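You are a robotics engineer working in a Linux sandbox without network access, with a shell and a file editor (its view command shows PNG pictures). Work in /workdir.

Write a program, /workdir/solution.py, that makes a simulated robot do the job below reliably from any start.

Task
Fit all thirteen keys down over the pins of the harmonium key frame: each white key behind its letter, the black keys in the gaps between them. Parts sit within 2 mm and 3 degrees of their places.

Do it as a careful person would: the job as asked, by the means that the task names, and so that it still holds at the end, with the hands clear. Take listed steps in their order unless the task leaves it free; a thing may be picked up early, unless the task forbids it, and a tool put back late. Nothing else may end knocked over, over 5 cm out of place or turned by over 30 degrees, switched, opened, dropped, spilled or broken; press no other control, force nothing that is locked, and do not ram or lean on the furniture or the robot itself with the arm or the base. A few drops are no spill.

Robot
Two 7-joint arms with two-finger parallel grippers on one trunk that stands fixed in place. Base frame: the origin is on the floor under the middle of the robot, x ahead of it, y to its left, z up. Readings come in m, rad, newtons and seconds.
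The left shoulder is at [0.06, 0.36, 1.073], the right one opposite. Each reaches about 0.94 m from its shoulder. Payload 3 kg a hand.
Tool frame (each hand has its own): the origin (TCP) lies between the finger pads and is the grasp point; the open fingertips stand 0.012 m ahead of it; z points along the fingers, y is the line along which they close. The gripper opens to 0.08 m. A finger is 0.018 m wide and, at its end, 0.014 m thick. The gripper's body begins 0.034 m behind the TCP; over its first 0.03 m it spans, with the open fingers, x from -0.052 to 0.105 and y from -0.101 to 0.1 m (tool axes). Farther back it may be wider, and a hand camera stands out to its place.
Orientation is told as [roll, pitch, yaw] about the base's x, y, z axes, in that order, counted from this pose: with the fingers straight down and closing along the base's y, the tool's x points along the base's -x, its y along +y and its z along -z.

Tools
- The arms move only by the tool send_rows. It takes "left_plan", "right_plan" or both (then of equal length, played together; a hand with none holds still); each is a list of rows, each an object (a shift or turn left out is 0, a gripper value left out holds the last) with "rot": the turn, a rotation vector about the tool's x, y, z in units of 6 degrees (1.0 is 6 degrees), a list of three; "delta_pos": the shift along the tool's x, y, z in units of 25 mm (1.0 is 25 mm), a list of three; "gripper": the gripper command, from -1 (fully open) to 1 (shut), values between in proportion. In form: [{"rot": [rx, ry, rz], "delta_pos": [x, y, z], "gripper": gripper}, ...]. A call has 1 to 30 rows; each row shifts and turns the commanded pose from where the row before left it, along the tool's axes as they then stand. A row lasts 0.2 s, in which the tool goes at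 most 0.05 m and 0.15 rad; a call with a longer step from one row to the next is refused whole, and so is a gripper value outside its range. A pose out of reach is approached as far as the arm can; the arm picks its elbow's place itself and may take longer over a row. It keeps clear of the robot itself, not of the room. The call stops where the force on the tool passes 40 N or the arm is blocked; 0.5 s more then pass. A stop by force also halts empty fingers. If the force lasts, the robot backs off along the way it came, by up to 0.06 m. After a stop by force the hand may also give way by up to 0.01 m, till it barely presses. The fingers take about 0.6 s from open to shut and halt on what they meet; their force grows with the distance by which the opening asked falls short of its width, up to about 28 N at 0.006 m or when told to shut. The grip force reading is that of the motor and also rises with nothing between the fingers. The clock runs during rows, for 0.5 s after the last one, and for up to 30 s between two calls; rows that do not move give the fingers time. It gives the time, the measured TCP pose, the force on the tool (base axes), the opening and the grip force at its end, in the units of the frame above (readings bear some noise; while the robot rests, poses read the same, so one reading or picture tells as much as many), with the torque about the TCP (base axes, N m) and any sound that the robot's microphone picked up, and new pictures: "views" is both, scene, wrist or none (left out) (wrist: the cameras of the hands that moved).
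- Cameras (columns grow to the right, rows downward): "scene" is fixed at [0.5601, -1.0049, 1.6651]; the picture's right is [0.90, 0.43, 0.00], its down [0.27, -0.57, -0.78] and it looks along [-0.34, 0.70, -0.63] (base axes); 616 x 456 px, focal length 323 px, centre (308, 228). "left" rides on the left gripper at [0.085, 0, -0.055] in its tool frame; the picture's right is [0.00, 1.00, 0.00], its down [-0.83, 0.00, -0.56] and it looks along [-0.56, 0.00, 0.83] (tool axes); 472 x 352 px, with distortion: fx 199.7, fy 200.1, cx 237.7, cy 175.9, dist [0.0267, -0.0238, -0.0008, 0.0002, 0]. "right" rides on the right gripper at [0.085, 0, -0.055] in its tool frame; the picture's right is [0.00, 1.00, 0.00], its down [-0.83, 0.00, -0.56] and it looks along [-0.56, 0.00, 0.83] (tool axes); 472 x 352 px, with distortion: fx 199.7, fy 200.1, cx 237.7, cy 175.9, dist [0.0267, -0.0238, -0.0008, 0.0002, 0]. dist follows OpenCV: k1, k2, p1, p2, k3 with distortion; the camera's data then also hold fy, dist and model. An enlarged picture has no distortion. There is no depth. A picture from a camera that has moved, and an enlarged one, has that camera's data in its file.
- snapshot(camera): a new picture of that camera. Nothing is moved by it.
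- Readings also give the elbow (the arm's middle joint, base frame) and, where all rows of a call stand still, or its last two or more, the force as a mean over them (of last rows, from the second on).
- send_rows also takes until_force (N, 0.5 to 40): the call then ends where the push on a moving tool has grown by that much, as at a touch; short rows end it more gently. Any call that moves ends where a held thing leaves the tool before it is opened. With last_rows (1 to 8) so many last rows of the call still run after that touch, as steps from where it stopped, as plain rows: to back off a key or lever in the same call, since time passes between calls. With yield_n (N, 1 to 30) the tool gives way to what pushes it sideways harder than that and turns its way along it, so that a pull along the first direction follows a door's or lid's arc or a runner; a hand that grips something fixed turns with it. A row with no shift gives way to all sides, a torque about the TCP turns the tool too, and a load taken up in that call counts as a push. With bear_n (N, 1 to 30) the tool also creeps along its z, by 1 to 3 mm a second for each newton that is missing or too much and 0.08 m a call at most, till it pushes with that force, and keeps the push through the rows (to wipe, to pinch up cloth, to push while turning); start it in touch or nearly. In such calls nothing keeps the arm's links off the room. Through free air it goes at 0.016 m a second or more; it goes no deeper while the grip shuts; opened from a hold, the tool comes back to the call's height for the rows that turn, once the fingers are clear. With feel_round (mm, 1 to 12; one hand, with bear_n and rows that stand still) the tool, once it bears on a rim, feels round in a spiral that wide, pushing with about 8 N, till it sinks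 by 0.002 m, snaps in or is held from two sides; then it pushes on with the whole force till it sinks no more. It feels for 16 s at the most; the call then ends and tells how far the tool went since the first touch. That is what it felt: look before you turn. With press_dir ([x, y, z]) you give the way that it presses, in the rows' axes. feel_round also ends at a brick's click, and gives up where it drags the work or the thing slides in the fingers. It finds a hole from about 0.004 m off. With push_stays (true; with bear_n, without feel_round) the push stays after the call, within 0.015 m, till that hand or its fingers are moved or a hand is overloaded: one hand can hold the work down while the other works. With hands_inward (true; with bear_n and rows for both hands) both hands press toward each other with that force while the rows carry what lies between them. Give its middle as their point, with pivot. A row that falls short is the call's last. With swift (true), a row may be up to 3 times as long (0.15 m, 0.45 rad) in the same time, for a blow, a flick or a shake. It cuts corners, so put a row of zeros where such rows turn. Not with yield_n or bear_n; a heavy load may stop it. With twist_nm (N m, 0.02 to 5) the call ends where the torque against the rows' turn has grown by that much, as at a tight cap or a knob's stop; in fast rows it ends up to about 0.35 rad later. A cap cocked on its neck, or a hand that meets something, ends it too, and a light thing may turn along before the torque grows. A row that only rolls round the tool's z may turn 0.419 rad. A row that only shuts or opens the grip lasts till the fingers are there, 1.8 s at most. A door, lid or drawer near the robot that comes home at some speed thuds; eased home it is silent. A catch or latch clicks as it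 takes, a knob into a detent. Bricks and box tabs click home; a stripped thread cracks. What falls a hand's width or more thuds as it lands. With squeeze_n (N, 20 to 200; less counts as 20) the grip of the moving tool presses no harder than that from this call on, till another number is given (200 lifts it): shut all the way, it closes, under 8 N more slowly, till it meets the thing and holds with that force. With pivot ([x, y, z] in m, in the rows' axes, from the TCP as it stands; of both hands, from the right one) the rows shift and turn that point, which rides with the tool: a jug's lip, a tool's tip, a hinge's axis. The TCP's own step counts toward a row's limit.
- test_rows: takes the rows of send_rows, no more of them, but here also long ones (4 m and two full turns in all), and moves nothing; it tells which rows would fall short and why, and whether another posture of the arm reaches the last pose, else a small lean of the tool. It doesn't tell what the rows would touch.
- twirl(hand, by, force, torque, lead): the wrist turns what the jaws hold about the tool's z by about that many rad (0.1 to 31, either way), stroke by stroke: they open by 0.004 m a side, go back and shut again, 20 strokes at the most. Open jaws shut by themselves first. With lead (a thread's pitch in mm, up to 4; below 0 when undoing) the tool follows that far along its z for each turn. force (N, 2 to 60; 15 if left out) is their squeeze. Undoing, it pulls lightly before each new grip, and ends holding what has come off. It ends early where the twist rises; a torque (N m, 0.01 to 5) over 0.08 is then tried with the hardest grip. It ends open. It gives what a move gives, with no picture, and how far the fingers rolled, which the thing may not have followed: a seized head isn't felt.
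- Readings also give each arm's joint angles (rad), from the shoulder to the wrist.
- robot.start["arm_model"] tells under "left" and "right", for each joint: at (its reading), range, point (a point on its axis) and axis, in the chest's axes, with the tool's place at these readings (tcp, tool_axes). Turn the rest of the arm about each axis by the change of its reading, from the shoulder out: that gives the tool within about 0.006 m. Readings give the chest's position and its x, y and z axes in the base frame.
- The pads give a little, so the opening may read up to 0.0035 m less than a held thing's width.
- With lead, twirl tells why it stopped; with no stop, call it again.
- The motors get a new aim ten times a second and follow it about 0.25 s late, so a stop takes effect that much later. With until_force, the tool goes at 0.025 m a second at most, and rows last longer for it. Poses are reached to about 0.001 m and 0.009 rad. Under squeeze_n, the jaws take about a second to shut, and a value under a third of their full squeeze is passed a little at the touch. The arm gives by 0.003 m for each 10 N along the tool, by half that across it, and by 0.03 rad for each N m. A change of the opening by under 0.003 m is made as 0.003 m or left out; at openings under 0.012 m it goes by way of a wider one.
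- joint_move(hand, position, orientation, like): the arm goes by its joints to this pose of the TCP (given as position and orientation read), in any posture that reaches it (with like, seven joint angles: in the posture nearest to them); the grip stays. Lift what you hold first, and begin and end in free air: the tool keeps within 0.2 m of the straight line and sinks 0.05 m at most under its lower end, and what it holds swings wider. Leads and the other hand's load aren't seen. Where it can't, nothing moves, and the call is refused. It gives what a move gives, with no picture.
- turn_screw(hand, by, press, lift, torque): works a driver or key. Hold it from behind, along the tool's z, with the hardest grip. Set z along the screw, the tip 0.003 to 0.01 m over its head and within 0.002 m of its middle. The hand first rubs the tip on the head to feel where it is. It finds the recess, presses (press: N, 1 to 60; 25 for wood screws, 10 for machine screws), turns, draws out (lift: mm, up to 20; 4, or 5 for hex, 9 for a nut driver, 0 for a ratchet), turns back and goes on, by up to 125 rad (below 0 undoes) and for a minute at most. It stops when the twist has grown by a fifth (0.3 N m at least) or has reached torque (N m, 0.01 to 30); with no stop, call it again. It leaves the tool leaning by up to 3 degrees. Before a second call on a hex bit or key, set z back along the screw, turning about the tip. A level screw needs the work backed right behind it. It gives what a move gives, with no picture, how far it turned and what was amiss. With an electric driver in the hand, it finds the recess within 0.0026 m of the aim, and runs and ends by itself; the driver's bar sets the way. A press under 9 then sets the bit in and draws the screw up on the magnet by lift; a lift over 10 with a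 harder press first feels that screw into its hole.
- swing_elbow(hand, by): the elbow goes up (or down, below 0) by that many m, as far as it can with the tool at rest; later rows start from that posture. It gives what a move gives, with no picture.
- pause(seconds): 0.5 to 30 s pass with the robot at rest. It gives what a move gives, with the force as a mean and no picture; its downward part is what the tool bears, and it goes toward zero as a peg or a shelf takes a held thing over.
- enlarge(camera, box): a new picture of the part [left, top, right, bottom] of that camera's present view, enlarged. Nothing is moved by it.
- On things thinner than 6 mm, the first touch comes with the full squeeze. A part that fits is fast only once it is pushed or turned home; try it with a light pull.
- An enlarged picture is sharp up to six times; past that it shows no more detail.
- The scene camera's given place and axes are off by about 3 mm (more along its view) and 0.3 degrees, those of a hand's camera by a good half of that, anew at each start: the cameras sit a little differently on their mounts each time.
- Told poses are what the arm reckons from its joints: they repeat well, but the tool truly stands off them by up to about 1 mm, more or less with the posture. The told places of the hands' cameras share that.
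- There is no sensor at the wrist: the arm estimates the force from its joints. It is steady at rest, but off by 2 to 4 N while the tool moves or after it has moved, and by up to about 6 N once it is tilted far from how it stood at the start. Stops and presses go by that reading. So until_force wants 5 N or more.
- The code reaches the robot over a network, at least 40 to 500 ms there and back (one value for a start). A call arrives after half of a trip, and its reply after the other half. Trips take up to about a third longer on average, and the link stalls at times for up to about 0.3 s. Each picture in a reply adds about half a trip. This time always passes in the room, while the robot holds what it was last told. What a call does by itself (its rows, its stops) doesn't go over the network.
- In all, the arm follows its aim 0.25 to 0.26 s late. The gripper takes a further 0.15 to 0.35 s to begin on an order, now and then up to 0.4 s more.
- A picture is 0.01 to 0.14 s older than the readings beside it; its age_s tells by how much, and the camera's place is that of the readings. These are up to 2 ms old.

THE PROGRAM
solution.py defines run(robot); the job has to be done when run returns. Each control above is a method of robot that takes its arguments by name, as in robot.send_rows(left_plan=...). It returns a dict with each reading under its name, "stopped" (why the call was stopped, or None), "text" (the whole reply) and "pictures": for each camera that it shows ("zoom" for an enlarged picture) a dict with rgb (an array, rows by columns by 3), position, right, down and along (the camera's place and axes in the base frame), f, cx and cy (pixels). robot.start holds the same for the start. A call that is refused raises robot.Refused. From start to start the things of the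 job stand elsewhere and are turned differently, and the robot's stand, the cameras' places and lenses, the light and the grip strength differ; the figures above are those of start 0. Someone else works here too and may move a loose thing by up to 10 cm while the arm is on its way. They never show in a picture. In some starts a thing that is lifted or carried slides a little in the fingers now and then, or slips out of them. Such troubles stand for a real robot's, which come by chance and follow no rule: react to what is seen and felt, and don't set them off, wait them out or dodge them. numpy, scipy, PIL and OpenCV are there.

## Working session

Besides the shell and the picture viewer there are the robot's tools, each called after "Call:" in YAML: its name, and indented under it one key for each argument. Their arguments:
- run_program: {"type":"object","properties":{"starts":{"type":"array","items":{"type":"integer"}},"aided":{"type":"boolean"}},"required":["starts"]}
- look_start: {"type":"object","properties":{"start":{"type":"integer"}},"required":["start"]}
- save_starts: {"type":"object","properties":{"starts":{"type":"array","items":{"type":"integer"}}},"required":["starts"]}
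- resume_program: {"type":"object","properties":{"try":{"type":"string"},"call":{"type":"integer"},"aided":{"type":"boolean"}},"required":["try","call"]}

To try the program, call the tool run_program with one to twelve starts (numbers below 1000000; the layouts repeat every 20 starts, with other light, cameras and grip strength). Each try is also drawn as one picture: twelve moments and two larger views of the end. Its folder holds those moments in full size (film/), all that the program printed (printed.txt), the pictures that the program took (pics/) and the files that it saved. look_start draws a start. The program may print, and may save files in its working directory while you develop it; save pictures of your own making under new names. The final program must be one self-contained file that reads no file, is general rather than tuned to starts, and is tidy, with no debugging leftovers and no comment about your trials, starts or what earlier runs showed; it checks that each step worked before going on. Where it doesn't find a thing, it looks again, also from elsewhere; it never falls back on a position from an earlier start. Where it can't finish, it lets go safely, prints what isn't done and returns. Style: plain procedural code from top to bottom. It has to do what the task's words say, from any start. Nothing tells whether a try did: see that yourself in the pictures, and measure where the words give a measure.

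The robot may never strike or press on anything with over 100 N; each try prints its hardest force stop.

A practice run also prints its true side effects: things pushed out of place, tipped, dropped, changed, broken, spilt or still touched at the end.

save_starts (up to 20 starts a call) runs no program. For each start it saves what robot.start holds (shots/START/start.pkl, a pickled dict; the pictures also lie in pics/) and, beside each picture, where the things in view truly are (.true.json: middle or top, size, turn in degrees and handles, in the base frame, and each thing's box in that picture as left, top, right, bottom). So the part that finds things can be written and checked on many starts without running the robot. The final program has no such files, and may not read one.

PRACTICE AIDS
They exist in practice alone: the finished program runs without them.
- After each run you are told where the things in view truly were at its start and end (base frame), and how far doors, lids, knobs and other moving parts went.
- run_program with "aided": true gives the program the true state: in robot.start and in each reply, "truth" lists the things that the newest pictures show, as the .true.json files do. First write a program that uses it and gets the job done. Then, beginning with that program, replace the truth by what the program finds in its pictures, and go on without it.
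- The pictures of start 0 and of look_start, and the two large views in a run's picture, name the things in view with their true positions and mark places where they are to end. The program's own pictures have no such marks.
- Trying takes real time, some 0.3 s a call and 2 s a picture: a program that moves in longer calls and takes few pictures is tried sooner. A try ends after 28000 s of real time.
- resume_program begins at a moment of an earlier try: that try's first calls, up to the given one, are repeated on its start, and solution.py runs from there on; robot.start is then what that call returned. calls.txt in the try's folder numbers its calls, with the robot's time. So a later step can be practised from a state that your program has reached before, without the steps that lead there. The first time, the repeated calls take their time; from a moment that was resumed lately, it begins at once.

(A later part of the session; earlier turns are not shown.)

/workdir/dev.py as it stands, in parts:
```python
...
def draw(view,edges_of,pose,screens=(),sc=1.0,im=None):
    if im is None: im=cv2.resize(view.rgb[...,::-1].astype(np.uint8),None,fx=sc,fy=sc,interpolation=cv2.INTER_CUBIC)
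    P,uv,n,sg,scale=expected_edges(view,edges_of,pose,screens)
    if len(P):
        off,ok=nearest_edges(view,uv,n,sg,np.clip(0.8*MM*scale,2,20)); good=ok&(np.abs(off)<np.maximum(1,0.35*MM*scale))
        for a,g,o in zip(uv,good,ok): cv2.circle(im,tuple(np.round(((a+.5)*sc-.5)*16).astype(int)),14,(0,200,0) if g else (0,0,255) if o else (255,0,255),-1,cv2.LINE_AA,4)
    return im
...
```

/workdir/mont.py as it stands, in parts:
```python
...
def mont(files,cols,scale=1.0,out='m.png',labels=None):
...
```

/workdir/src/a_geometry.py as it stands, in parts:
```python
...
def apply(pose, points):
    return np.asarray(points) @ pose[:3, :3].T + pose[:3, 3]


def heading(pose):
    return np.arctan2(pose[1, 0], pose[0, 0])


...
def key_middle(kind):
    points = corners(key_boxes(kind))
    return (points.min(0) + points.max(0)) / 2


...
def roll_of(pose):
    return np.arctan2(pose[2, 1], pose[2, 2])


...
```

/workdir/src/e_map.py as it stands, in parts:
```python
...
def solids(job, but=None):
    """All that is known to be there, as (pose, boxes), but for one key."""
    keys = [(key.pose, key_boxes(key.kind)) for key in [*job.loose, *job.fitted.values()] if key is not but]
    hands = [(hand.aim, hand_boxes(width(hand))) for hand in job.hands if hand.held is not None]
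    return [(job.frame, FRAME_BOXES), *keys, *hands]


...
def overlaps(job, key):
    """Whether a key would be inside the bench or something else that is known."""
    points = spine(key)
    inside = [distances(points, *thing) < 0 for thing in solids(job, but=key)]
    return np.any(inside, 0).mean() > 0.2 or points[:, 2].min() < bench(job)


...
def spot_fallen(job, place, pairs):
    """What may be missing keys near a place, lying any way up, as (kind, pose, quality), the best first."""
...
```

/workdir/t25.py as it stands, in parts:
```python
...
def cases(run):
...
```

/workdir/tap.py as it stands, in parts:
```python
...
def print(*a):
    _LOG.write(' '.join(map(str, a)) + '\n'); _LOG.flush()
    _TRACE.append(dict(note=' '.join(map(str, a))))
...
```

Call:
run_program:
  starts: [21,44,109,112,57,38]
  aided: true

```text
start 21: the program ran to its end; ended at 1422 s after 574 calls; force stops 0; side effects: none; picture: runs/023_start21/film.png
truly, at the start (base frame, m): harmonium key frame middle [0.603, 0.006, 0.826], turned -86.0 degrees; white low c key middle [0.614, -0.243, 0.81], turned -94.0 degrees; black key middle [0.651, 0.199, 0.816], turned -90.0 degrees; white d key middle [0.597, -0.424, 0.81], turned -93.0 degrees; black key middle [0.649, -0.201, 0.816], turned -91.0 degrees; white e key middle [0.675, 0.352, 0.81], turned -94.0 degrees; white f key middle [0.703, 0.443, 0.81], turned -92.0 degrees; black key middle [0.62, 0.403, 0.816], turned -91.0 degrees; white g key middle [0.681, 0.153, 0.81], turned -92.0 degrees; black key middle [0.645, -0.37, 0.816], turned -89.0 degrees; white a key middle [0.628, -0.155, 0.81], turned -92.0 degrees; black key middle [0.644, 0.302, 0.816], turned -89.0 degrees; white b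 key middle [0.646, -0.301, 0.81], turned -95.0 degrees; white high c key middle [0.614, 0.243, 0.81], turned -91.0 degrees; lighter trigger middle [0.775, -0.302, 0.83], slid to -0.0 (shut 0.0, open 0.003); long gas lighter middle [0.775, -0.334, 0.812], turned -90.0 degrees
truly, at the end (base frame, m): harmonium key frame middle [0.604, 0.005, 0.826], turned -86.0 degrees; white low c key middle [0.606, 0.088, 0.837], turned -86.0 degrees; black key middle [0.632, 0.081, 0.843], turned -86.0 degrees; white d key middle [0.607, 0.065, 0.837], turned -86.0 degrees; black key middle [0.641, -0.043, 0.843], turned -86.0 degrees; white e key middle [0.61, 0.041, 0.837], turned -86.0 degrees; white f key middle [0.611, 0.017, 0.837], turned -86.0 degrees; black key middle [0.637, 0.012, 0.843], turned -86.0 degrees; white g key middle [0.613, -0.006, 0.837], turned -86.0 degrees; black key middle [0.639, -0.016, 0.843], turned -86.0 degrees; white a key middle [0.614, -0.029, 0.837], turned -86.0 degrees; black key middle [0.617, 0.061, 0.857], turned -84.0 degrees; white b key middle [0.616, -0.053, 0.837], turned -86.0 degrees; white high c key middle [0.617, -0.076, 0.837], turned -86.0 degrees; lighter trigger middle [0.775, -0.302, 0.83], slid to -0.0 (shut 0.0, open 0.003); long gas lighter middle [0.775, -0.334, 0.812], turned -90.0 degrees
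truly, parts that move: lighter trigger slides from 0 (shut) to 3 (open) mm: -0 at the start, -0 to -0 on the way, -0 at the end; music box lid turns from 0 (shut) to 100 (open) degrees: -0 at the start, -0 to -0 on the way, -0 at the end; typewriter stop key slides from 0 (shut) to 12 (open) mm: -0 at the start, -0 to -0 on the way, -0 at the end; typewriter comma key slides from 0 (shut) to 12 (open) mm: -0 at the start, -0 to -0 on the way, -0 at the end; typewriter space bar slides from 0 (shut) to 10 (open) mm: -0 at the start, -0 to -0 on the way, -0 at the end; typewriter M key slides from 0 (shut) to 12 (open) mm: -0 at the start, -0 to -0 on the way, -0 at the end; music box crank turns from 0 (shut) to 360 (open) degrees: -0 at the start, -0 to -0 on the way, -0 at the end; typewriter V key slides from 0 (shut) to 12 (open) mm: -0 at the start, -0 to -0 on the way, -0 at the end

start 44: the program ran to its end; ended at 867 s after 385 calls; force stops 0; side effects: none; picture: runs/023_start44/film.png
truly, at the start (base frame, m): harmonium key frame middle [0.655, 0.007, 0.826], turned -88.0 degrees; white low c key middle [0.697, -0.248, 0.81], turned -85.0 degrees; black key middle [0.78, 0.199, 0.816], turned -84.0 degrees; white d key middle [0.654, -0.398, 0.81], turned -98.0 degrees; black key middle [0.669, -0.203, 0.816], turned -87.0 degrees; white e key middle [0.675, 0.345, 0.81], turned -81.0 degrees; white f key middle [0.78, 0.469, 0.81], turned -117.0 degrees; black key middle [0.695, 0.393, 0.816], turned -90.0 degrees; white g key middle [0.707, 0.153, 0.81], turned -90.0 degrees; black key middle [0.698, -0.351, 0.816], turned -90.0 degrees; white a key middle [0.692, -0.148, 0.81], turned -93.0 degrees; black key middle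 [0.675, 0.282, 0.816], turned -92.0 degrees; white b key middle [0.657, -0.31, 0.81], turned -85.0 degrees; white high c key middle [0.695, 0.244, 0.81], turned -91.0 degrees; music box lid middle [0.917, 0.045, 0.882], turned to -0.0 degrees (shut 0.0, open 100.0); walnut music box middle [0.92, 0.045, 0.837], turned -90.0 degrees
truly, at the end (base frame, m): harmonium key frame middle [0.655, 0.007, 0.826], turned -88.0 degrees; white low c key middle [0.661, 0.09, 0.837], turned -88.0 degrees; black key middle [0.687, 0.052, 0.843], turned -88.0 degrees; white d key middle [0.662, 0.067, 0.837], turned -88.0 degrees; black key middle [0.69, -0.042, 0.843], turned -88.0 degrees; white e key middle [0.662, 0.043, 0.837], turned -88.0 degrees; white f key middle [0.663, 0.02, 0.837], turned -88.0 degrees; black key middle [0.688, 0.012, 0.843], turned -88.0 degrees; white g key middle [0.664, -0.004, 0.837], turned -88.0 degrees; black key middle [0.689, -0.015, 0.843], turned -88.0 degrees; white a key middle [0.665, -0.028, 0.837], turned -88.0 degrees; black key middle [0.686, 0.082, 0.843], turned -88.0 degrees; white b key middle [0.666, -0.051, 0.837], turned -88.0 degrees; white high c key middle [0.666, -0.075, 0.837], turned -88.0 degrees
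truly, parts that move: music box lid turns from 0 (shut) to 100 (open) degrees: -0 at the start, -0 to -0 on the way, -0 at the end; lighter trigger slides from 0 (shut) to 3 (open) mm: -0 at the start, -0 to -0 on the way, -0 at the end; typewriter stop key slides from 0 (shut) to 12 (open) mm: -0 at the start, -0 to -0 on the way, -0 at the end; typewriter comma key slides from 0 (shut) to 12 (open) mm: -0 at the start, -0 to -0 on the way, -0 at the end; typewriter space bar slides from 0 (shut) to 10 (open) mm: -0 at the start, -0 to -0 on the way, -0 at the end; typewriter M key slides from 0 (shut) to 12 (open) mm: -0 at the start, -0 to -0 on the way, -0 at the end; music box crank turns from 0 (shut) to 360 (open) degrees: -0 at the start, -0 to -0 on the way, -0 at the end; typewriter C key slides from 0 (shut) to 12 (open) mm: -0 at the start, -0 to -0 on the way, -0 at the end

start 109: the program ran to its end; ended at 2574 s after 832 calls; force stops 3, the hardest at 40 N; side effects: none; picture: runs/023_start109/film.png
truly, at the start (base frame, m): harmonium key frame middle [0.622, -0.103, 0.826], turned -97.0 degrees; white low c key middle [0.612, -0.347, 0.81], turned -96.0 degrees; black key middle [0.617, 0.11, 0.816], turned -97.0 degrees; white d key middle [0.613, -0.492, 0.81], turned -94.0 degrees; black key middle [0.649, -0.301, 0.816], turned -91.0 degrees; white e key middle [0.615, 0.244, 0.81], turned -83.0 degrees; white f key middle [0.675, 0.374, 0.81], turned -78.0 degrees; black key middle [0.675, 0.314, 0.816], turned -97.0 degrees; white g key middle [0.638, 0.052, 0.81], turned -86.0 degrees; black key middle [0.648, -0.451, 0.816], turned -90.0 degrees; white a key middle [0.593, -0.265, 0.81], turned -91.0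 degrees; black key middle [0.646, 0.197, 0.816], turned -90.0 degrees; white b key middle [0.585, -0.411, 0.81], turned -86.0 degrees; white high c key middle [0.716, 0.165, 0.81], turned -90.0 degrees; lighter trigger middle [0.775, -0.402, 0.83], slid to -0.0 (shut 0.0, open 0.003); long gas lighter middle [0.775, -0.434, 0.812], turned -90.0 degrees
truly, at the end (base frame, m): harmonium key frame middle [0.623, -0.108, 0.826], turned -99.0 degrees; white low c key middle [0.643, -0.028, 0.837], turned -99.0 degrees; black key middle [0.667, -0.04, 0.843], turned -99.0 degrees; white d key middle [0.639, -0.051, 0.837], turned -99.0 degrees; black key middle [0.649, -0.163, 0.843], turned -99.0 degrees; white e key middle [0.636, -0.074, 0.837], turned -99.0 degrees; white f key middle [0.633, -0.097, 0.837], turned -98.0 degrees; black key middle [0.675, 0.314, 0.816], turned -97.0 degrees; white g key middle [0.63, -0.12, 0.837], turned -99.0 degrees; black key middle [0.648, -0.451, 0.816], turned -90.0 degrees; white a key middle [0.627, -0.144, 0.837], turned -99.0 degrees; black key middle [0.646, 0.197, 0.816], turned -90.0 degrees; white b key middle [0.622, -0.167, 0.837], turned -98.0 degrees; white high c key middle [0.619, -0.19, 0.837], turned -99.0 degrees; lighter trigger middle [0.775, -0.402, 0.83], slid to -0.0 (shut 0.0, open 0.003); long gas lighter middle [0.775, -0.434, 0.812], turned -90.0 degrees
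truly, parts that move: lighter trigger slides from 0 (shut) to 3 (open) mm: -0 at the start, -0 to -0 on the way, -0 at the end; music box lid turns from 0 (shut) to 100 (open) degrees: -0 at the start, -0 to -0 on the way, -0 at the end; typewriter stop key slides from 0 (shut) to 12 (open) mm: -0 at the start, -0 to -0 on the way, -0 at the end; typewriter comma key slides from 0 (shut) to 12 (open) mm: -0 at the start, -0 to -0 on the way, -0 at the end; typewriter space bar slides from 0 (shut) to 10 (open) mm: -0 at the start, -0 to -0 on the way, -0 at the end; typewriter M key slides from 0 (shut) to 12 (open) mm: -0 at the start, -0 to -0 on the way, -0 at the end; music box crank turns from 0 (shut) to 360 (open) degrees: -0 at the start, -0 to -0 on the way, -0 at the end; typewriter C key slides from 0 (shut) to 12 (open) mm: -0 at the start, -0 to -0 on the way, -0 at the end

start 112: the program ran to its end; ended at 1476 s after 648 calls; force stops 0; side effects: none; picture: runs/023_start112/film.png
truly, at the start (base frame, m): harmonium key frame middle [0.719, -0.05, 0.826], turned -90.0 degrees; white low c key middle [0.726, -0.298, 0.81], turned -90.0 degrees; black key middle [0.743, 0.149, 0.816], turned -85.0 degrees; white d key middle [0.719, -0.454, 0.81], turned -95.0 degrees; black key middle [0.66, -0.25, 0.816], turned -78.0 degrees; white e key middle [0.714, 0.284, 0.81], turned -92.0 degrees; white f key middle [0.82, 0.395, 0.81], turned -86.0 degrees; black key middle [0.696, 0.339, 0.816], turned -85.0 degrees; white g key middle [0.784, 0.103, 0.81], turned -88.0 degrees; black key middle [0.735, -0.391, 0.816], turned -93.0 degrees; white a key middle [0.714, -0.2, 0.81], turned -90.0 degrees; black key middle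 [0.746, 0.247, 0.816], turned -90.0 degrees; white b key middle [0.728, -0.346, 0.81], turned -88.0 degrees; white high c key middle [0.753, 0.208, 0.81], turned -94.0 degrees; typewriter stop key middle [0.982, 0.258, 0.848], slid to -0.0 (shut 0.0, open 0.012); music box lid middle [0.967, -0.005, 0.882], turned to -0.0 degrees (shut 0.0, open 100.0)
truly, at the end (base frame, m): harmonium key frame middle [0.719, -0.05, 0.826], turned -90.0 degrees; white low c key middle [0.726, -0.298, 0.81], turned -90.0 degrees; black key middle [0.743, 0.148, 0.816], turned -87.0 degrees; white d key middle [0.719, -0.454, 0.81], turned -95.0 degrees; black key middle [0.66, -0.25, 0.816], turned -78.0 degrees; white e key middle [0.714, 0.284, 0.81], turned -92.0 degrees; white f key middle [0.82, 0.395, 0.81], turned -86.0 degrees; black key middle [0.696, 0.339, 0.816], turned -85.0 degrees; white g key middle [0.718, 0.11, 0.81], turned 0.0 degrees; black key middle [0.735, -0.391, 0.816], turned -93.0 degrees; white a key middle [0.727, -0.086, 0.837], turned -90.0 degrees; black key middle [0.746, 0.247, 0.816], turned -90.0 degrees; white b key middle [0.727, -0.109, 0.837], turned -90.0 degrees; white high c key middle [0.753, 0.208, 0.81], turned -94.0 degrees
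truly, parts that move: typewriter stop key slides from 0 (shut) to 12 (open) mm: -0 at the start, -0 to -0 on the way, -0 at the end; music box lid turns from 0 (shut) to 100 (open) degrees: -0 at the start, -0 to -0 on the way, -0 at the end; lighter trigger slides from 0 (shut) to 3 (open) mm: -0 at the start, -0 to -0 on the way, -0 at the end; typewriter comma key slides from 0 (shut) to 12 (open) mm: -0 at the start, -0 to -0 on the way, -0 at the end; typewriter space bar slides from 0 (shut) to 10 (open) mm: -0 at the start, -0 to -0 on the way, -0 at the end; typewriter M key slides from 0 (shut) to 12 (open) mm: -0 at the start, -0 to -0 on the way, -0 at the end; music box crank turns from 0 (shut) to 360 (open) degrees: -0 at the start, -0 to -0 on the way, -0 at the end

start 57: the program ran to its end; ended at 926 s after 360 calls; force stops 0; side effects: none; picture: runs/023_start57/film.png
truly, at the start (base frame, m): harmonium key frame middle [0.61, -0.049, 0.826], turned -88.0 degrees; white low c key middle [0.611, -0.299, 0.81], turned -86.0 degrees; black key middle [0.673, 0.149, 0.816], turned -92.0 degrees; white d key middle [0.613, -0.454, 0.81], turned -86.0 degrees; black key middle [0.649, -0.251, 0.816], turned -91.0 degrees; white e key middle [0.702, 0.299, 0.81], turned -86.0 degrees; white f key middle [0.651, 0.442, 0.81], turned -61.0 degrees; black key middle [0.626, 0.359, 0.816], turned -89.0 degrees; white g key middle [0.632, 0.098, 0.81], turned -86.0 degrees; black key middle [0.608, -0.409, 0.816], turned -95.0 degrees; white a key middle [0.585, -0.202, 0.81], turned -83.0 degrees; black key middle [0.647, 0.247, 0.816], turned -90.0 degrees; white b key middle [0.604, -0.353, 0.81], turned -95.0 degrees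; white high c key middle [0.673, 0.203, 0.81], turned -96.0 degrees; lighter trigger middle [0.775, -0.352, 0.83], slid to -0.0 (shut 0.0, open 0.003); long gas lighter middle [0.775, -0.384, 0.812], turned -90.0 degrees
truly, at the end (base frame, m): harmonium key frame middle [0.61, -0.051, 0.826], turned -88.0 degrees; white low c key middle [0.616, 0.032, 0.837], turned -88.0 degrees; black key middle [0.641, 0.024, 0.843], turned -88.0 degrees; white d key middle [0.617, 0.009, 0.837], turned -88.0 degrees; black key middle [0.646, -0.1, 0.843], turned -88.0 degrees; white e key middle [0.618, -0.015, 0.837], turned -88.0 degrees; white f key middle [0.617, -0.038, 0.837], turned -88.0 degrees; black key middle [0.644, -0.046, 0.843], turned -88.0 degrees; white g key middle [0.619, -0.062, 0.837], turned -88.0 degrees; black key middle [0.645, -0.073, 0.843], turned -88.0 degrees; white a key middle [0.62, -0.085, 0.837], turned -88.0 degrees; black key middle [0.642, -0.005, 0.843], turned -88.0 degrees; white b key middle [0.621, -0.109, 0.837], turned -88.0 degrees; white high c key middle [0.622, -0.133, 0.837], turned -88.0 degrees; lighter trigger middle [0.775, -0.352, 0.83], slid to -0.0 (shut 0.0, open 0.003); long gas lighter middle [0.775, -0.384, 0.812], turned -90.0 degrees
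truly, parts that move: lighter trigger slides from 0 (shut) to 3 (open) mm: -0 at the start, -0 to -0 on the way, -0 at the end; music box lid turns from 0 (shut) to 100 (open) degrees: -0 at the start, -0 to -0 on the way, -0 at the end; typewriter stop key slides from 0 (shut) to 12 (open) mm: -0 at the start, -0 to -0 on the way, -0 at the end; typewriter comma key slides from 0 (shut) to 12 (open) mm: -0 at the start, -0 to -0 on the way, -0 at the end; typewriter space bar slides from 0 (shut) to 10 (open) mm: -0 at the start, -0 to -0 on the way, -0 at the end; typewriter M key slides from 0 (shut) to 12 (open) mm: -0 at the start, -0 to -0 on the way, -0 at the end; music box crank turns from 0 (shut) to 360 (open) degrees: -0 at the start, -0 to -0 on the way, -0 at the end; typewriter B key slides from 0 (shut) to 12 (open) mm: -0 at the start, -0 to -0 on the way, -0 at the end

start 38: the program ran to its end; ended at 943 s after 382 calls; force stops 0; side effects: none; picture: runs/023_start38/film.png
truly, at the start (base frame, m): harmonium key frame middle [0.634, -0.101, 0.826], turned -91.0 degrees; white low c key middle [0.632, -0.342, 0.81], turned -88.0 degrees; black key middle [0.628, 0.091, 0.816], turned -86.0 degrees; white d key middle [0.591, -0.503, 0.81], turned -83.0 degrees; black key middle [0.649, -0.301, 0.816], turned -91.0 degrees; white e key middle [0.633, 0.24, 0.81], turned -89.0 degrees; white f key middle [0.693, 0.374, 0.81], turned -112.0 degrees; black key middle [0.597, 0.291, 0.816], turned -94.0 degrees; white g key middle [0.588, 0.038, 0.81], turned -90.0 degrees; black key middle [0.662, -0.445, 0.816], turned -91.0 degrees; white a key middle [0.649, -0.26, 0.81], turned -86.0 degrees; black key middle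 [0.663, 0.195, 0.816], turned -89.0 degrees; white b key middle [0.599, -0.395, 0.81], turned -94.0 degrees; white high c key middle [0.617, 0.151, 0.81], turned -94.0 degrees; music box lid middle [0.867, -0.055, 0.882], turned to -0.0 degrees (shut 0.0, open 100.0); walnut music box middle [0.87, -0.055, 0.837], turned -90.0 degrees
truly, at the end (base frame, m): harmonium key frame middle [0.634, -0.101, 0.826], turned -91.0 degrees; white low c key middle [0.644, -0.02, 0.837], turned -91.0 degrees; black key middle [0.669, -0.029, 0.843], turned -91.0 degrees; white d key middle [0.643, -0.042, 0.837], turned -91.0 degrees; black key middle [0.666, -0.153, 0.843], turned -91.0 degrees; white e key middle [0.642, -0.066, 0.837], turned -91.0 degrees; white f key middle [0.643, -0.09, 0.837], turned -91.0 degrees; black key middle [0.667, -0.098, 0.843], turned -91.0 degrees; white g key middle [0.642, -0.113, 0.837], turned -91.0 degrees; black key middle [0.666, -0.126, 0.843], turned -91.0 degrees; white a key middle [0.641, -0.137, 0.837], turned -91.0 degrees; black key middle [0.668, -0.058, 0.843], turned -91.0 degrees; white b key middle [0.64, -0.16, 0.837], turned -91.0 degrees; white high c key middle [0.64, -0.184, 0.837], turned -91.0 degrees; lighter trigger middle [0.775, -0.402, 0.83], slid to -0.0 (shut 0.0, open 0.003); long gas lighter middle [0.775, -0.434, 0.812], turned -90.0 degrees
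truly, parts that move: music box lid turns from 0 (shut) to 100 (open) degrees: -0 at the start, -0 to -0 on the way, -0 at the end; lighter trigger slides from 0 (shut) to 3 (open) mm: -0 at the start, -0 to -0 on the way, -0 at the end; typewriter stop key slides from 0 (shut) to 12 (open) mm: -0 at the start, -0 to -0 on the way, -0 at the end; typewriter comma key slides from 0 (shut) to 12 (open) mm: -0 at the start, -0 to -0 on the way, -0 at the end; typewriter space bar slides from 0 (shut) to 10 (open) mm: -0 at the start, -0 to -0 on the way, -0 at the end; typewriter M key slides from 0 (shut) to 12 (open) mm: -0 at the start, -0 to -0 on the way, -0 at the end; music box crank turns from 0 (shut) to 360 (open) degrees: -0 at the start, -0 to -0 on the way, -0 at the end; typewriter C key slides from 0 (shut) to 12 (open) mm: -0 at the start, -0 to -0 on the way, -0 at the end
```

```bash
cd /workdir && N=400 python3 summ.py 023 | grep -v '^    fallen\|^    frame' > v/s23.txt; grep -n '^==' v/s23.txt; awk '/^== 023_start112/,/^== 023_start21/' v/s23.txt | cut -c1-125 | head -60
```

```text
1:== 023_start109 26 steps Not fitted: F, G, D#, F#, G#
82:== 023_start112 60 steps Not fitted: low C, D, E, F, G, high C, C#, D#, F#, G#, A#
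186:== 023_start21 20 steps Not fitted: D#
248:== 023_start38 21 steps All thirteen keys are fitted.
281:== 023_start44 19 steps All thirteen keys are fitted.
315:== 023_start57 17 steps All thirteen keys are fitted.
== 023_start112 60 steps Not fitted: low C, D, E, F, G, high C, C#, D#, F#, G#, A#
  STEP G G left None q 0 t 56.8
FORCED DROP
  SLIPPED OUT [ 0.7 -0.061 0.931]
  spotted G [ 0.709 -0.058 0.844] -7 roll -46 pitch -2 fails 0
  STEP G None right [0.68  0.095] q 3 t 169.6
    held [ 1.1 0. -0.5 0. -0.7 -0. ] [0.27, 0.36] 0.0292
    held [-0.6 0.1 -0.2 -0. 9. -0. ] [0.37, 0.26] 0.0292
      short right row 9 (right hand): F changed by as muc [-0.3 0.3 -3.9 0. -0.1 -2. ] [-1.3, 0.8, -0.4]
      short right row 3 (right hand): F changed by as muc [-0.1 0. -3.7 0. 1.9 0. ] [-1.3, 0.0, -0.8]
  STEP G None left [0.72 0.11] q 3 t 156.3
    confirm G [0.3 0.8 8.7 0.2 3. 1.4] 0.67 11.5
    held [-0.1 0.1 -0.2 -0. -3.2 -0. ] [0.69, 0.68] 0.0194
    held [-0. 0.1 -0. -0. -2.8 0. ] [0.66, 0.66] 0.0194
  STEP G None left [0.72 0.11] q 3 t 249.7
  STEP G None left [0.72 0.11] q 3 t 271.4
    held [ -0.1 0. 0.4 -0. -18.8 -0. ] [0.84, 0.82] 0.0194
    held [ -0.3 0.1 0.7 -0. -19. -0. ] [0.79, 0.79] 0.0194
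  STEP G None left [0.72 0.11] q 3 t 293.2
  STEP G None left [0.72 0.11] q 3 t 314.9
  STEP G None left [0.72 0.11] q 3 t 336.9
  STEP G None left [0.72 0.11] q 3 t 359.0
    held [ 0.2 0. 0.2 0. -15.4 -0. ] [0.95, 0.91] 0.0194
  STEP G None left [0.72 0.11] q 3 t 381.3
  STEP G None left [0.72 0.11] q 3 t 403.1
  STEP G None left [0.72 0.11] q 3 t 425.4
  STEP G None left [0.72 0.11] q 3 t 447.8
  STEP G None left [0.72 0.11] q 3 t 470.5
    held [ -0. 0. 0.6 -0. -15.6 -0. ] [0.9, 0.92] 0.0194
  STEP G None left [0.72 0.11] q 3 t 492.9
    held [ -0.2 0. 0.3 -0. -17.5 -0. ] [0.84, 0.8] 0.0194
    held [ -0.2 0.1 0.7 -0. -21.2 -0. ] [0.81, 0.81] 0.0194
  STEP G None left [0.72 0.11] q 3 t 514.9
  STEP G None left [0.72 0.11] q 3 t 537.0
  STEP G None left [0.72 0.11] q 3 t 559.0
    held [ 0.1 0. 0.1 -0. -15.3 -0. ] [0.88, 0.89] 0.0194
  STEP G None left [0.72 0.11] q 3 t 580.9
    held [ 0.1 0. 0.1 0. -23. -0. ] [0.8, 0.77] 0.0194
    held [ -0.2 0.1 0.6 -0. -22. -0. ] [0.8, 0.79] 0.0194
  STEP G None left [0.72 0.11] q 3 t 602.5
    held [ -0.4 0.1 0.7 -0. -21.1 -0. ] [0.84, 0.85] 0.0194
  STEP G None left [0.72 0.11] q 3 t 624.4
    held [ -0.6 0. 0.6 -0. -19.3 -0. ] [0.89, 0.89] 0.0194
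  STEP G None left [0.72 0.11] q 3 t 646.5
  STEP G None left [0.72 0.11] q 3 t 668.7
    held [ -0.5 0. 0.6 -0. -18.3 -0. ] [0.85, 0.8] 0.0194
    held [ -0.3 0.1 0.6 -0. -21.6 -0. ] [0.84, 0.84] 0.0194
  STEP G None left [0.72 0.11] q 3 t 691.1
  STEP G None left [0.72 0.11] q 3 t 713.2
  STEP G None left [0.72 0.11] q 3 t 735.5
    held [ -0.1 0.1 0.4 -0. -16.9 -0. ] [0.9, 0.89] 0.0194
  STEP G None left [0.72 0.11] q 3 t 757.8
    held [ 0. 0. 0.5 0. -21.5 -0. ] [0.79, 0.58] 0.0194
    held [ -0.3 0.1 0.7 -0. -24.5 -0. ] [0.8, 0.8] 0.0194
  STEP G None left [0.72 0.11] q 3 t 780.2
  STEP G None left [0.72 0.11] q 3 t 802.6
  STEP G None left [0.72 0.11] q 3 t 825.2
    held [ 0.1 0.1 0.1 -0. -16.6 -0. ] [0.74, 0.73] 0.0194
  STEP G None left [0.72 0.11] q 3 t 847.7
  STEP G None left [0.72 0.11] q 3 t 870.4
```

```bash
cd /workdir && sed -n 1,81p v/s23.txt | cut -c1-135
```

```text
== 023_start109 26 steps Not fitted: F, G, D#, F#, G#
  pads left [-0.07 -0.21 1.78] 0.72
  STEP G G right None q 0 t 116.1
FORCED DROP
  SLIPPED OUT [ 0.616 -0.109 0.929]
  spotted G [ 0.63 -0.108 0.851] -7 roll -48 pitch 5 fails 0
  STEP G G right None q 3 t 156.7
    plan x 162 gap -0.9 margin 21
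  BAD GRIP 0.0126
  spotted G [ 0.631 -0.12 0.837] -9 roll 1 pitch 0 fails 0
  STEP G G right None q 0 t 216.8
    plan x 82 gap -1.9 margin 4
      short right row 12 (right hand): F changed by as mu [ 0.2 1.2 -7.6 2. -6.4 4.4] [0.4, 0.8, -2.5]
      short right row 3 (right hand): F changed by as muc [ 0. 0.6 -7.8 2. -6.4 4.4] [0.9, 0.6, -1.7]
  spotted G [ 0.631 -0.12 0.837] -9 roll 0 pitch 0 fails 1
  STEP G G right None q 0 t 271.5
    plan x 82 gap -2.0 margin 4
      short right row 12 (right hand): F changed by as mu [-0. 0.2 -7.8 -0. -5.2 -4.7] [-0.4, 0.8, -1.5]
      short right row 3 (right hand): F changed by as muc [-0.8 0.4 -7.9 7. 0.8 5.3] [1.1, -0.4, -1.9]
  spotted G [ 0.631 -0.12 0.837] -9 roll 0 pitch 0 fails 2
  STEP G G right None q 0 t 323.9
    plan x 110 gap -2.5 margin 4
      short right row 13 (right hand): F changed by as mu [-0.1 -0.4 -8. -2. -0.1 1.7] [0.3, 2.2, -0.9]
      short right row 4 (right hand): F changed by as muc [ 0.1 -0.2 -7.7 -2. -0.1 1.7] [1.0, 1.8, -0.7]
  spotted G [ 0.631 -0.12 0.837] -9 roll 0 pitch 0 fails 3
  STEP G G right None q 0 t 379.1
    plan x 62 gap -2.4 margin 4
      short right row 13 (right hand): F changed by as mu [-0. 0. -7.7 -3. -0.4 4.5] [0.8, 1.5, 0.4]
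      short right row 3 (right hand): F changed by as muc [ 0.1 -0.1 -7.8 -3. -0.4 4.5] [-0.1, 0.9, -1.6]
  spotted G [ 0.631 -0.12 0.837] -9 roll 0 pitch 0 fails 4
  STEP G G right None q 0 t 436.7
    plan x 126 gap -2.4 margin 4
      short right row 11 (right hand): F changed by as mu [ 0.2 0.9 -7.5 -2. -3.3 -0.1] [1.5, 2.3, -0.9]
      short right row 3 (right hand): F changed by as muc [-0.7 0.7 -7.7 -2. -3.3 -0.1] [1.2, 2.1, -1.9]
  spotted G [ 0.631 -0.12 0.837] -9 roll 0 pitch 0 fails 5
  STEP G G right None q 0 t 490.2
    plan x 62 gap -2.2 margin 4
      short right row 13 (right hand): F changed by as mu [-0.1 0.4 -7.3 5. 2.9 4.2] [1.1, 1.4, 0.1]
      short right row 3 (right hand): F changed by as muc [-0. 0.3 -7.4 5. 2.9 5.2] [0.9, 0.2, -1.0]
  STEP high C high C left None q 0 t 663.3
    plan x 90 gap -0.2 margin 4
      short left row 12 (left hand): F changed by as muc [-0.3 -0.3 -9.2 -1. -3.9 4.9] [-1.2, 0.6, -1.6]
      short left row 3 (left hand): F changed by as much [-0.3 -0.6 -9.3 -1. -3.9 4.9] [-1.2, 0.3, -1.5]
  spotted high C [0.715 0.166 0.809] 0 roll 1 pitch -1 fails 1
  STEP F F left None q 0 t 963.9
  BAD GRIP 0.0
  spotted F [0.714 0.427 0.811] 12 roll 0 pitch 0 fails 0
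  STEP F F left None q 0 t 1056.5
FORCED DROP
  SLIPPED OUT [ 0.618 -0.09 0.931]
  spotted F [ 0.634 -0.097 0.837] -8 roll 0 pitch 0 fails 0
  STEP F F right None q 0 t 1213.0
    plan x 82 gap -6.4 margin 8
      short right row 13 (right hand): F passed its limit [ 0. -0.2 -8.4 0. -4.2 1.6] [1.2, 0.6, -0.4]
      short right row 3 (right hand): F changed by as muc [-0.3 -0.1 -8.2 0. -4.2 1.6] [0.4, 0.7, -1.2]
  spotted F [ 0.634 -0.097 0.837] -8 roll 0 pitch 0 fails 1
  STEP F F right None q 0 t 1363.2
    plan x 82 gap -6.0 margin 8
      short right row 12 (right hand): F changed by as mu [ 0. 0.4 -7.8 2. 2.4 -0.3] [0.7, 1.9, 1.0]
      short right row 3 (right hand): F changed by as muc [-0.4 0.2 -7.8 -2. -3.6 -0.3] [0.9, 0.5, 0.1]
  spotted F [ 0.634 -0.097 0.837] -8 roll 0 pitch 0 fails 2
  STEP F F right None q 0 t 1515.8
    plan x 114 gap -5.7 margin 8
      short right row 12 (right hand): F changed by as mu [-0.5 0.3 -7.9 2. -3.5 2.4] [1.4, 2.2, 1.6]
      short right row 4 (right hand): F changed by as muc [-0.8 0.6 -8. 4. -3.5 2.4] [1.1, 1.4, 1.1]
  spotted F [ 0.634 -0.097 0.837] -8 roll 0 pitch 0 fails 3
  STEP F F right None q 0 t 1674.4
    plan x 62 gap -6.3 margin 8
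      short right row 11 (right hand): F changed by as mu [ 0.2 0.3 -9.1 -2. -4.7 -3.1] [-0.3, 2.2, -0.1]
      short right row 3 (right hand): F changed by as muc [ 0.2 0.3 -8.4 5. -0.7 4.9] [1.2, 1.2, -0.3]
  spotted F [ 0.634 -0.097 0.837] -8 roll 1 pitch 0 fails 4
  STEP F F right None q 0 t 1829.9
    plan x 126 gap -6.3 margin 8
      short right row 12 (right hand): F changed by as mu [-0.3 0.1 -8.1 2. 0.2 0.9] [1.8, 2.1, 1.5]
      short right row 3 (right hand): F changed by as muc [ 0.1 -0.1 -8.4 0. -1.8 0.9] [-0.4, -0.1, -0.2]
  spotted F [ 0.634 -0.097 0.837] -8 roll 0 pitch 0 fails 5
  STEP F F right None q 0 t 1980.4
    plan x 62 gap -6.1 margin 8
      short right row 12 (right hand): F passed its limit [ 0.4 0.2 -7.9 -2. 1.9 0.7] [-0.9, 0.6, 1.0]
      short right row 3 (right hand): F passed its limit [ 0.8 0.3 -7.9 -2. 1.9 0.7] [0.8, 0.5, -1.6]
  STEP high C None left [0.624 0.248] q 0 t 2140.8 ...102 more
```

```bash
cd /workdir && sed -n 186,247p v/s23.txt | cut -c1-135 | tail -48
```

```text
  SLIPPED OUT [0.574 0.061 0.929]
  spotted D [0.587 0.067 0.843] -5 roll -43 pitch -3 fails 0
  STEP D None left [0.605 0.249] q 0 t 406.5
    held [ 6.9 -0. -5.1 0. 28. -0. ] [0.11, 0.29] 0.029
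    held [ 7.7 0. -6.2 0. -15.1 -0. ] [0.14, 0.24] 0.029
      short left row 8 (left hand): F changed by as much [-1.4 -0.6 -5.6 5. -3. 4. ] [-0.4, -0.4, -0.1]
      short left row 3 (left hand): F changed by as much [ 0.4 -0.4 -5.2 5. -2. -5. ] [-1.3, 0.1, 0.5]
  STEP G G right None q 3 t 533.3
    confirm G [ 1.7 0.9 10.1 1. 51.5 -0.5] 0.49 11.4
  spotted G [ 0.606 -0.309 0.811] -6 roll -89 pitch -1 fails 1
  STEP G G right None q 3 t 560.0
  STEP black A# right None q 0 t 654.6
      short right row 6 (right hand): F changed by as muc [ 0.7 0.7 -4.3 0.3 -9. -0.8] [-0.2, -0.2, 0.2]
    held [ 1.9 -0.1 -0.5 0. -28.5 0. ] [0.85, 0.84] 0.0104
  CAUGHT
    held sharp [ 0.2 -0.1 -0. 0.6 -28.2 2.1] [0.99, 0.99] 0.0104
  STEP black D# left None q 0 t 694.0
FORCED DROP
  SLIPPED OUT [0.598 0.048 0.941]
  STEP black D# left None q 0 t 867.4
      short left row 3 (left hand): F changed by as much [ -0.7 -1.2 -16. 9.6 -3.4 3.7] [-0.8, -2.8, 2.3]
      short left row 4 (left hand): F changed by as much [ -0.2 -1.3 -16.4 1.6 -1.4 3.6] [0.5, -2.3, 1.2]
  CAUGHT
      short left None [-0.5 -1.7 -3.8 0.1 -1.7 1.8] [-3.1, -4.9, 5.5]
  CAUGHT
      short left None [-0.6 2.2 4. -6. 4. -5. ] [-0.7, -1.5, -1.5]
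      short left row 3 (left hand): F changed by as much [ -0.6 -1.6 -16.4 5.4 -5.1 -1.3] [-1.2, -2.6, 1.7]
      short left row 4 (left hand): F changed by as much [ 0.2 -0.9 -17. -0.6 -3.1 0.6] [0.0, -2.9, -0.5]
  CAUGHT
      short left row 3 (left hand): F changed by as much [ -0.8 -0.7 -16.4 10.1 0.2 -0.8] [0.6, -3.0, 1.3]
      short left row 4 (left hand): F changed by as much [ -0. -1. -16.7 -2.9 -1.8 -0.8] [0.3, -2.4, 1.0]
  CAUGHT
      short left None [ 0.6 -1.9 -3.5 9.3 -0.4 3. ] [-3.3, -6.4, 4.8]
  CAUGHT
      short left row 3 (left hand): F changed by as much [ -1. -1. -15.8 2.5 -4. -0.5] [-1.0, -1.9, 2.0]
      short left row 4 (left hand): F changed by as much [ -0.8 -0.1 -16.4 -3.5 -0. -0.5] [-1.3, -1.4, 0.8]
  CAUGHT
  spotted black [0.603 0.405 0.816] 0 roll 0 pitch 0 fails 1
  STEP black D# left None q 0 t 1021.4
      short left None [ 0.1 -2. -3.9 8.6 -1.3 1.5] [-4.1, -4.9, 6.3]
    held [ 0.3 -0.2 0. 0. 17. -0. ] [0.91, 0.92] 0.0106
  CAUGHT
      short left None [-0.5 2. 3.8 -7. -1. 0. ] [-1.7, -1.2, -0.6]
    held sharp [-0. -0.1 -0. 0.7 18.1 -0.5] [0.97, 0.97] 0.0106
      short left None [-0.2 -2. -3.5 7.3 4.8 -0.6] [-3.4, -5.4, 6.2]
  CAUGHT
      short left None [ 0.3 2. 3.7 -9.7 -0.2 -0.6] [-0.5, -1.3, -0.5]
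  spotted black [0.604 0.405 0.816] 0 roll 0 pitch 0 fails 2
```

```bash
cd /workdir && cat > t24.py <<'E'
from t25 import *
run=sys.argv[1]; nth=int(sys.argv[2])
for n,(i,job,kind,place,pairs,tr) in enumerate(cases(run)):
    if n!=nth: continue
    print(run,i,kind,list(job.fitted),place,[(t['centre'],t['yaw'],t.get('tilt')) for t in tr if t['centre'][2]>.845][:1])
    S=spot_fallen(job,place,pairs)
    for k,p,q in S[:8]: print(k,round(q,2),np.round(apply(p,key_middle(k))*1000),round(np.degrees(heading(p))),round(np.degrees(roll_of(p))),overlaps(job,SimpleNamespace(kind=k,pose=p)))
    k,p,q=S[0]
    ims=[draw(c,partial(fallen_edges,k),p,solids(job),sc=1.3) for _,c in pairs]
    mont(ims,3,1,'v/a.png')
E
python3 t24.py 023_start21 2; grep -A12 "FORCED DROP" runs/023_start21/log.txt | tail -13 | cut -c1-120
```

```text
023_start21 549 black ['A', 'B', 'high C', 'E', 'F', 'D', 'low C', 'G', 'C#', 'A#'] [0.62 0.05 0.81] [([0.617, 0.061, 0.858], -85.0, 56)]
black 0.59 [618.  59. 855.] 3 -50 False
black 0.57 [618.  59. 853.] 3 -51 False
black 0.52 [618.  59. 854.] 1 -54 False
black 0.52 [535. -45. 837.] 93 93 True
black 0.48 [562.  58. 857.] -179 44 False
black 0.48 [618.  58. 862.] 1 -85 False
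black 0.48 [618.  58. 862.] 1 -85 False
black 0.47 [618.  55. 852.] -3 125 False
FORCED DROP
  SLIPPED OUT [0.598 0.048 0.941]
    frame right [-0.2 -0.5  0.2 -0.1 -0.3 -0.1] 1.0 0.02
    fallen black 0.59
STEP black D# left None q 0 t 867.4
    confirm black [ 0.2  0.8  0.2  0.5  1.  -6.4] 0.98 -0.5
    plan x 102 gap 1000.0 margin 8
    held  [ 0.2  0.1 -0.2 -0.  -4.3  0. ] [0.93, 0.93] 0.0106
    held  [-0.1  0.   0.2 -0.  -4.8  0. ] [0.99, 0.99] 0.0106
    held sharp [-0.   0.1  0.1 -1.4  0.7  2.3] [0.96, 0.96] 0.0106
    frame left [-1.   1.9 -0.9  3.8  0.  -1.5] 1.0 0.02
    held  [ 0.3 -0.  -0.  -0.   1.2  0. ] [0.87, 0.86] 0.0106
    at [-0.19 -2.19 32.8  -0.19 -2.42 32.84] True
```

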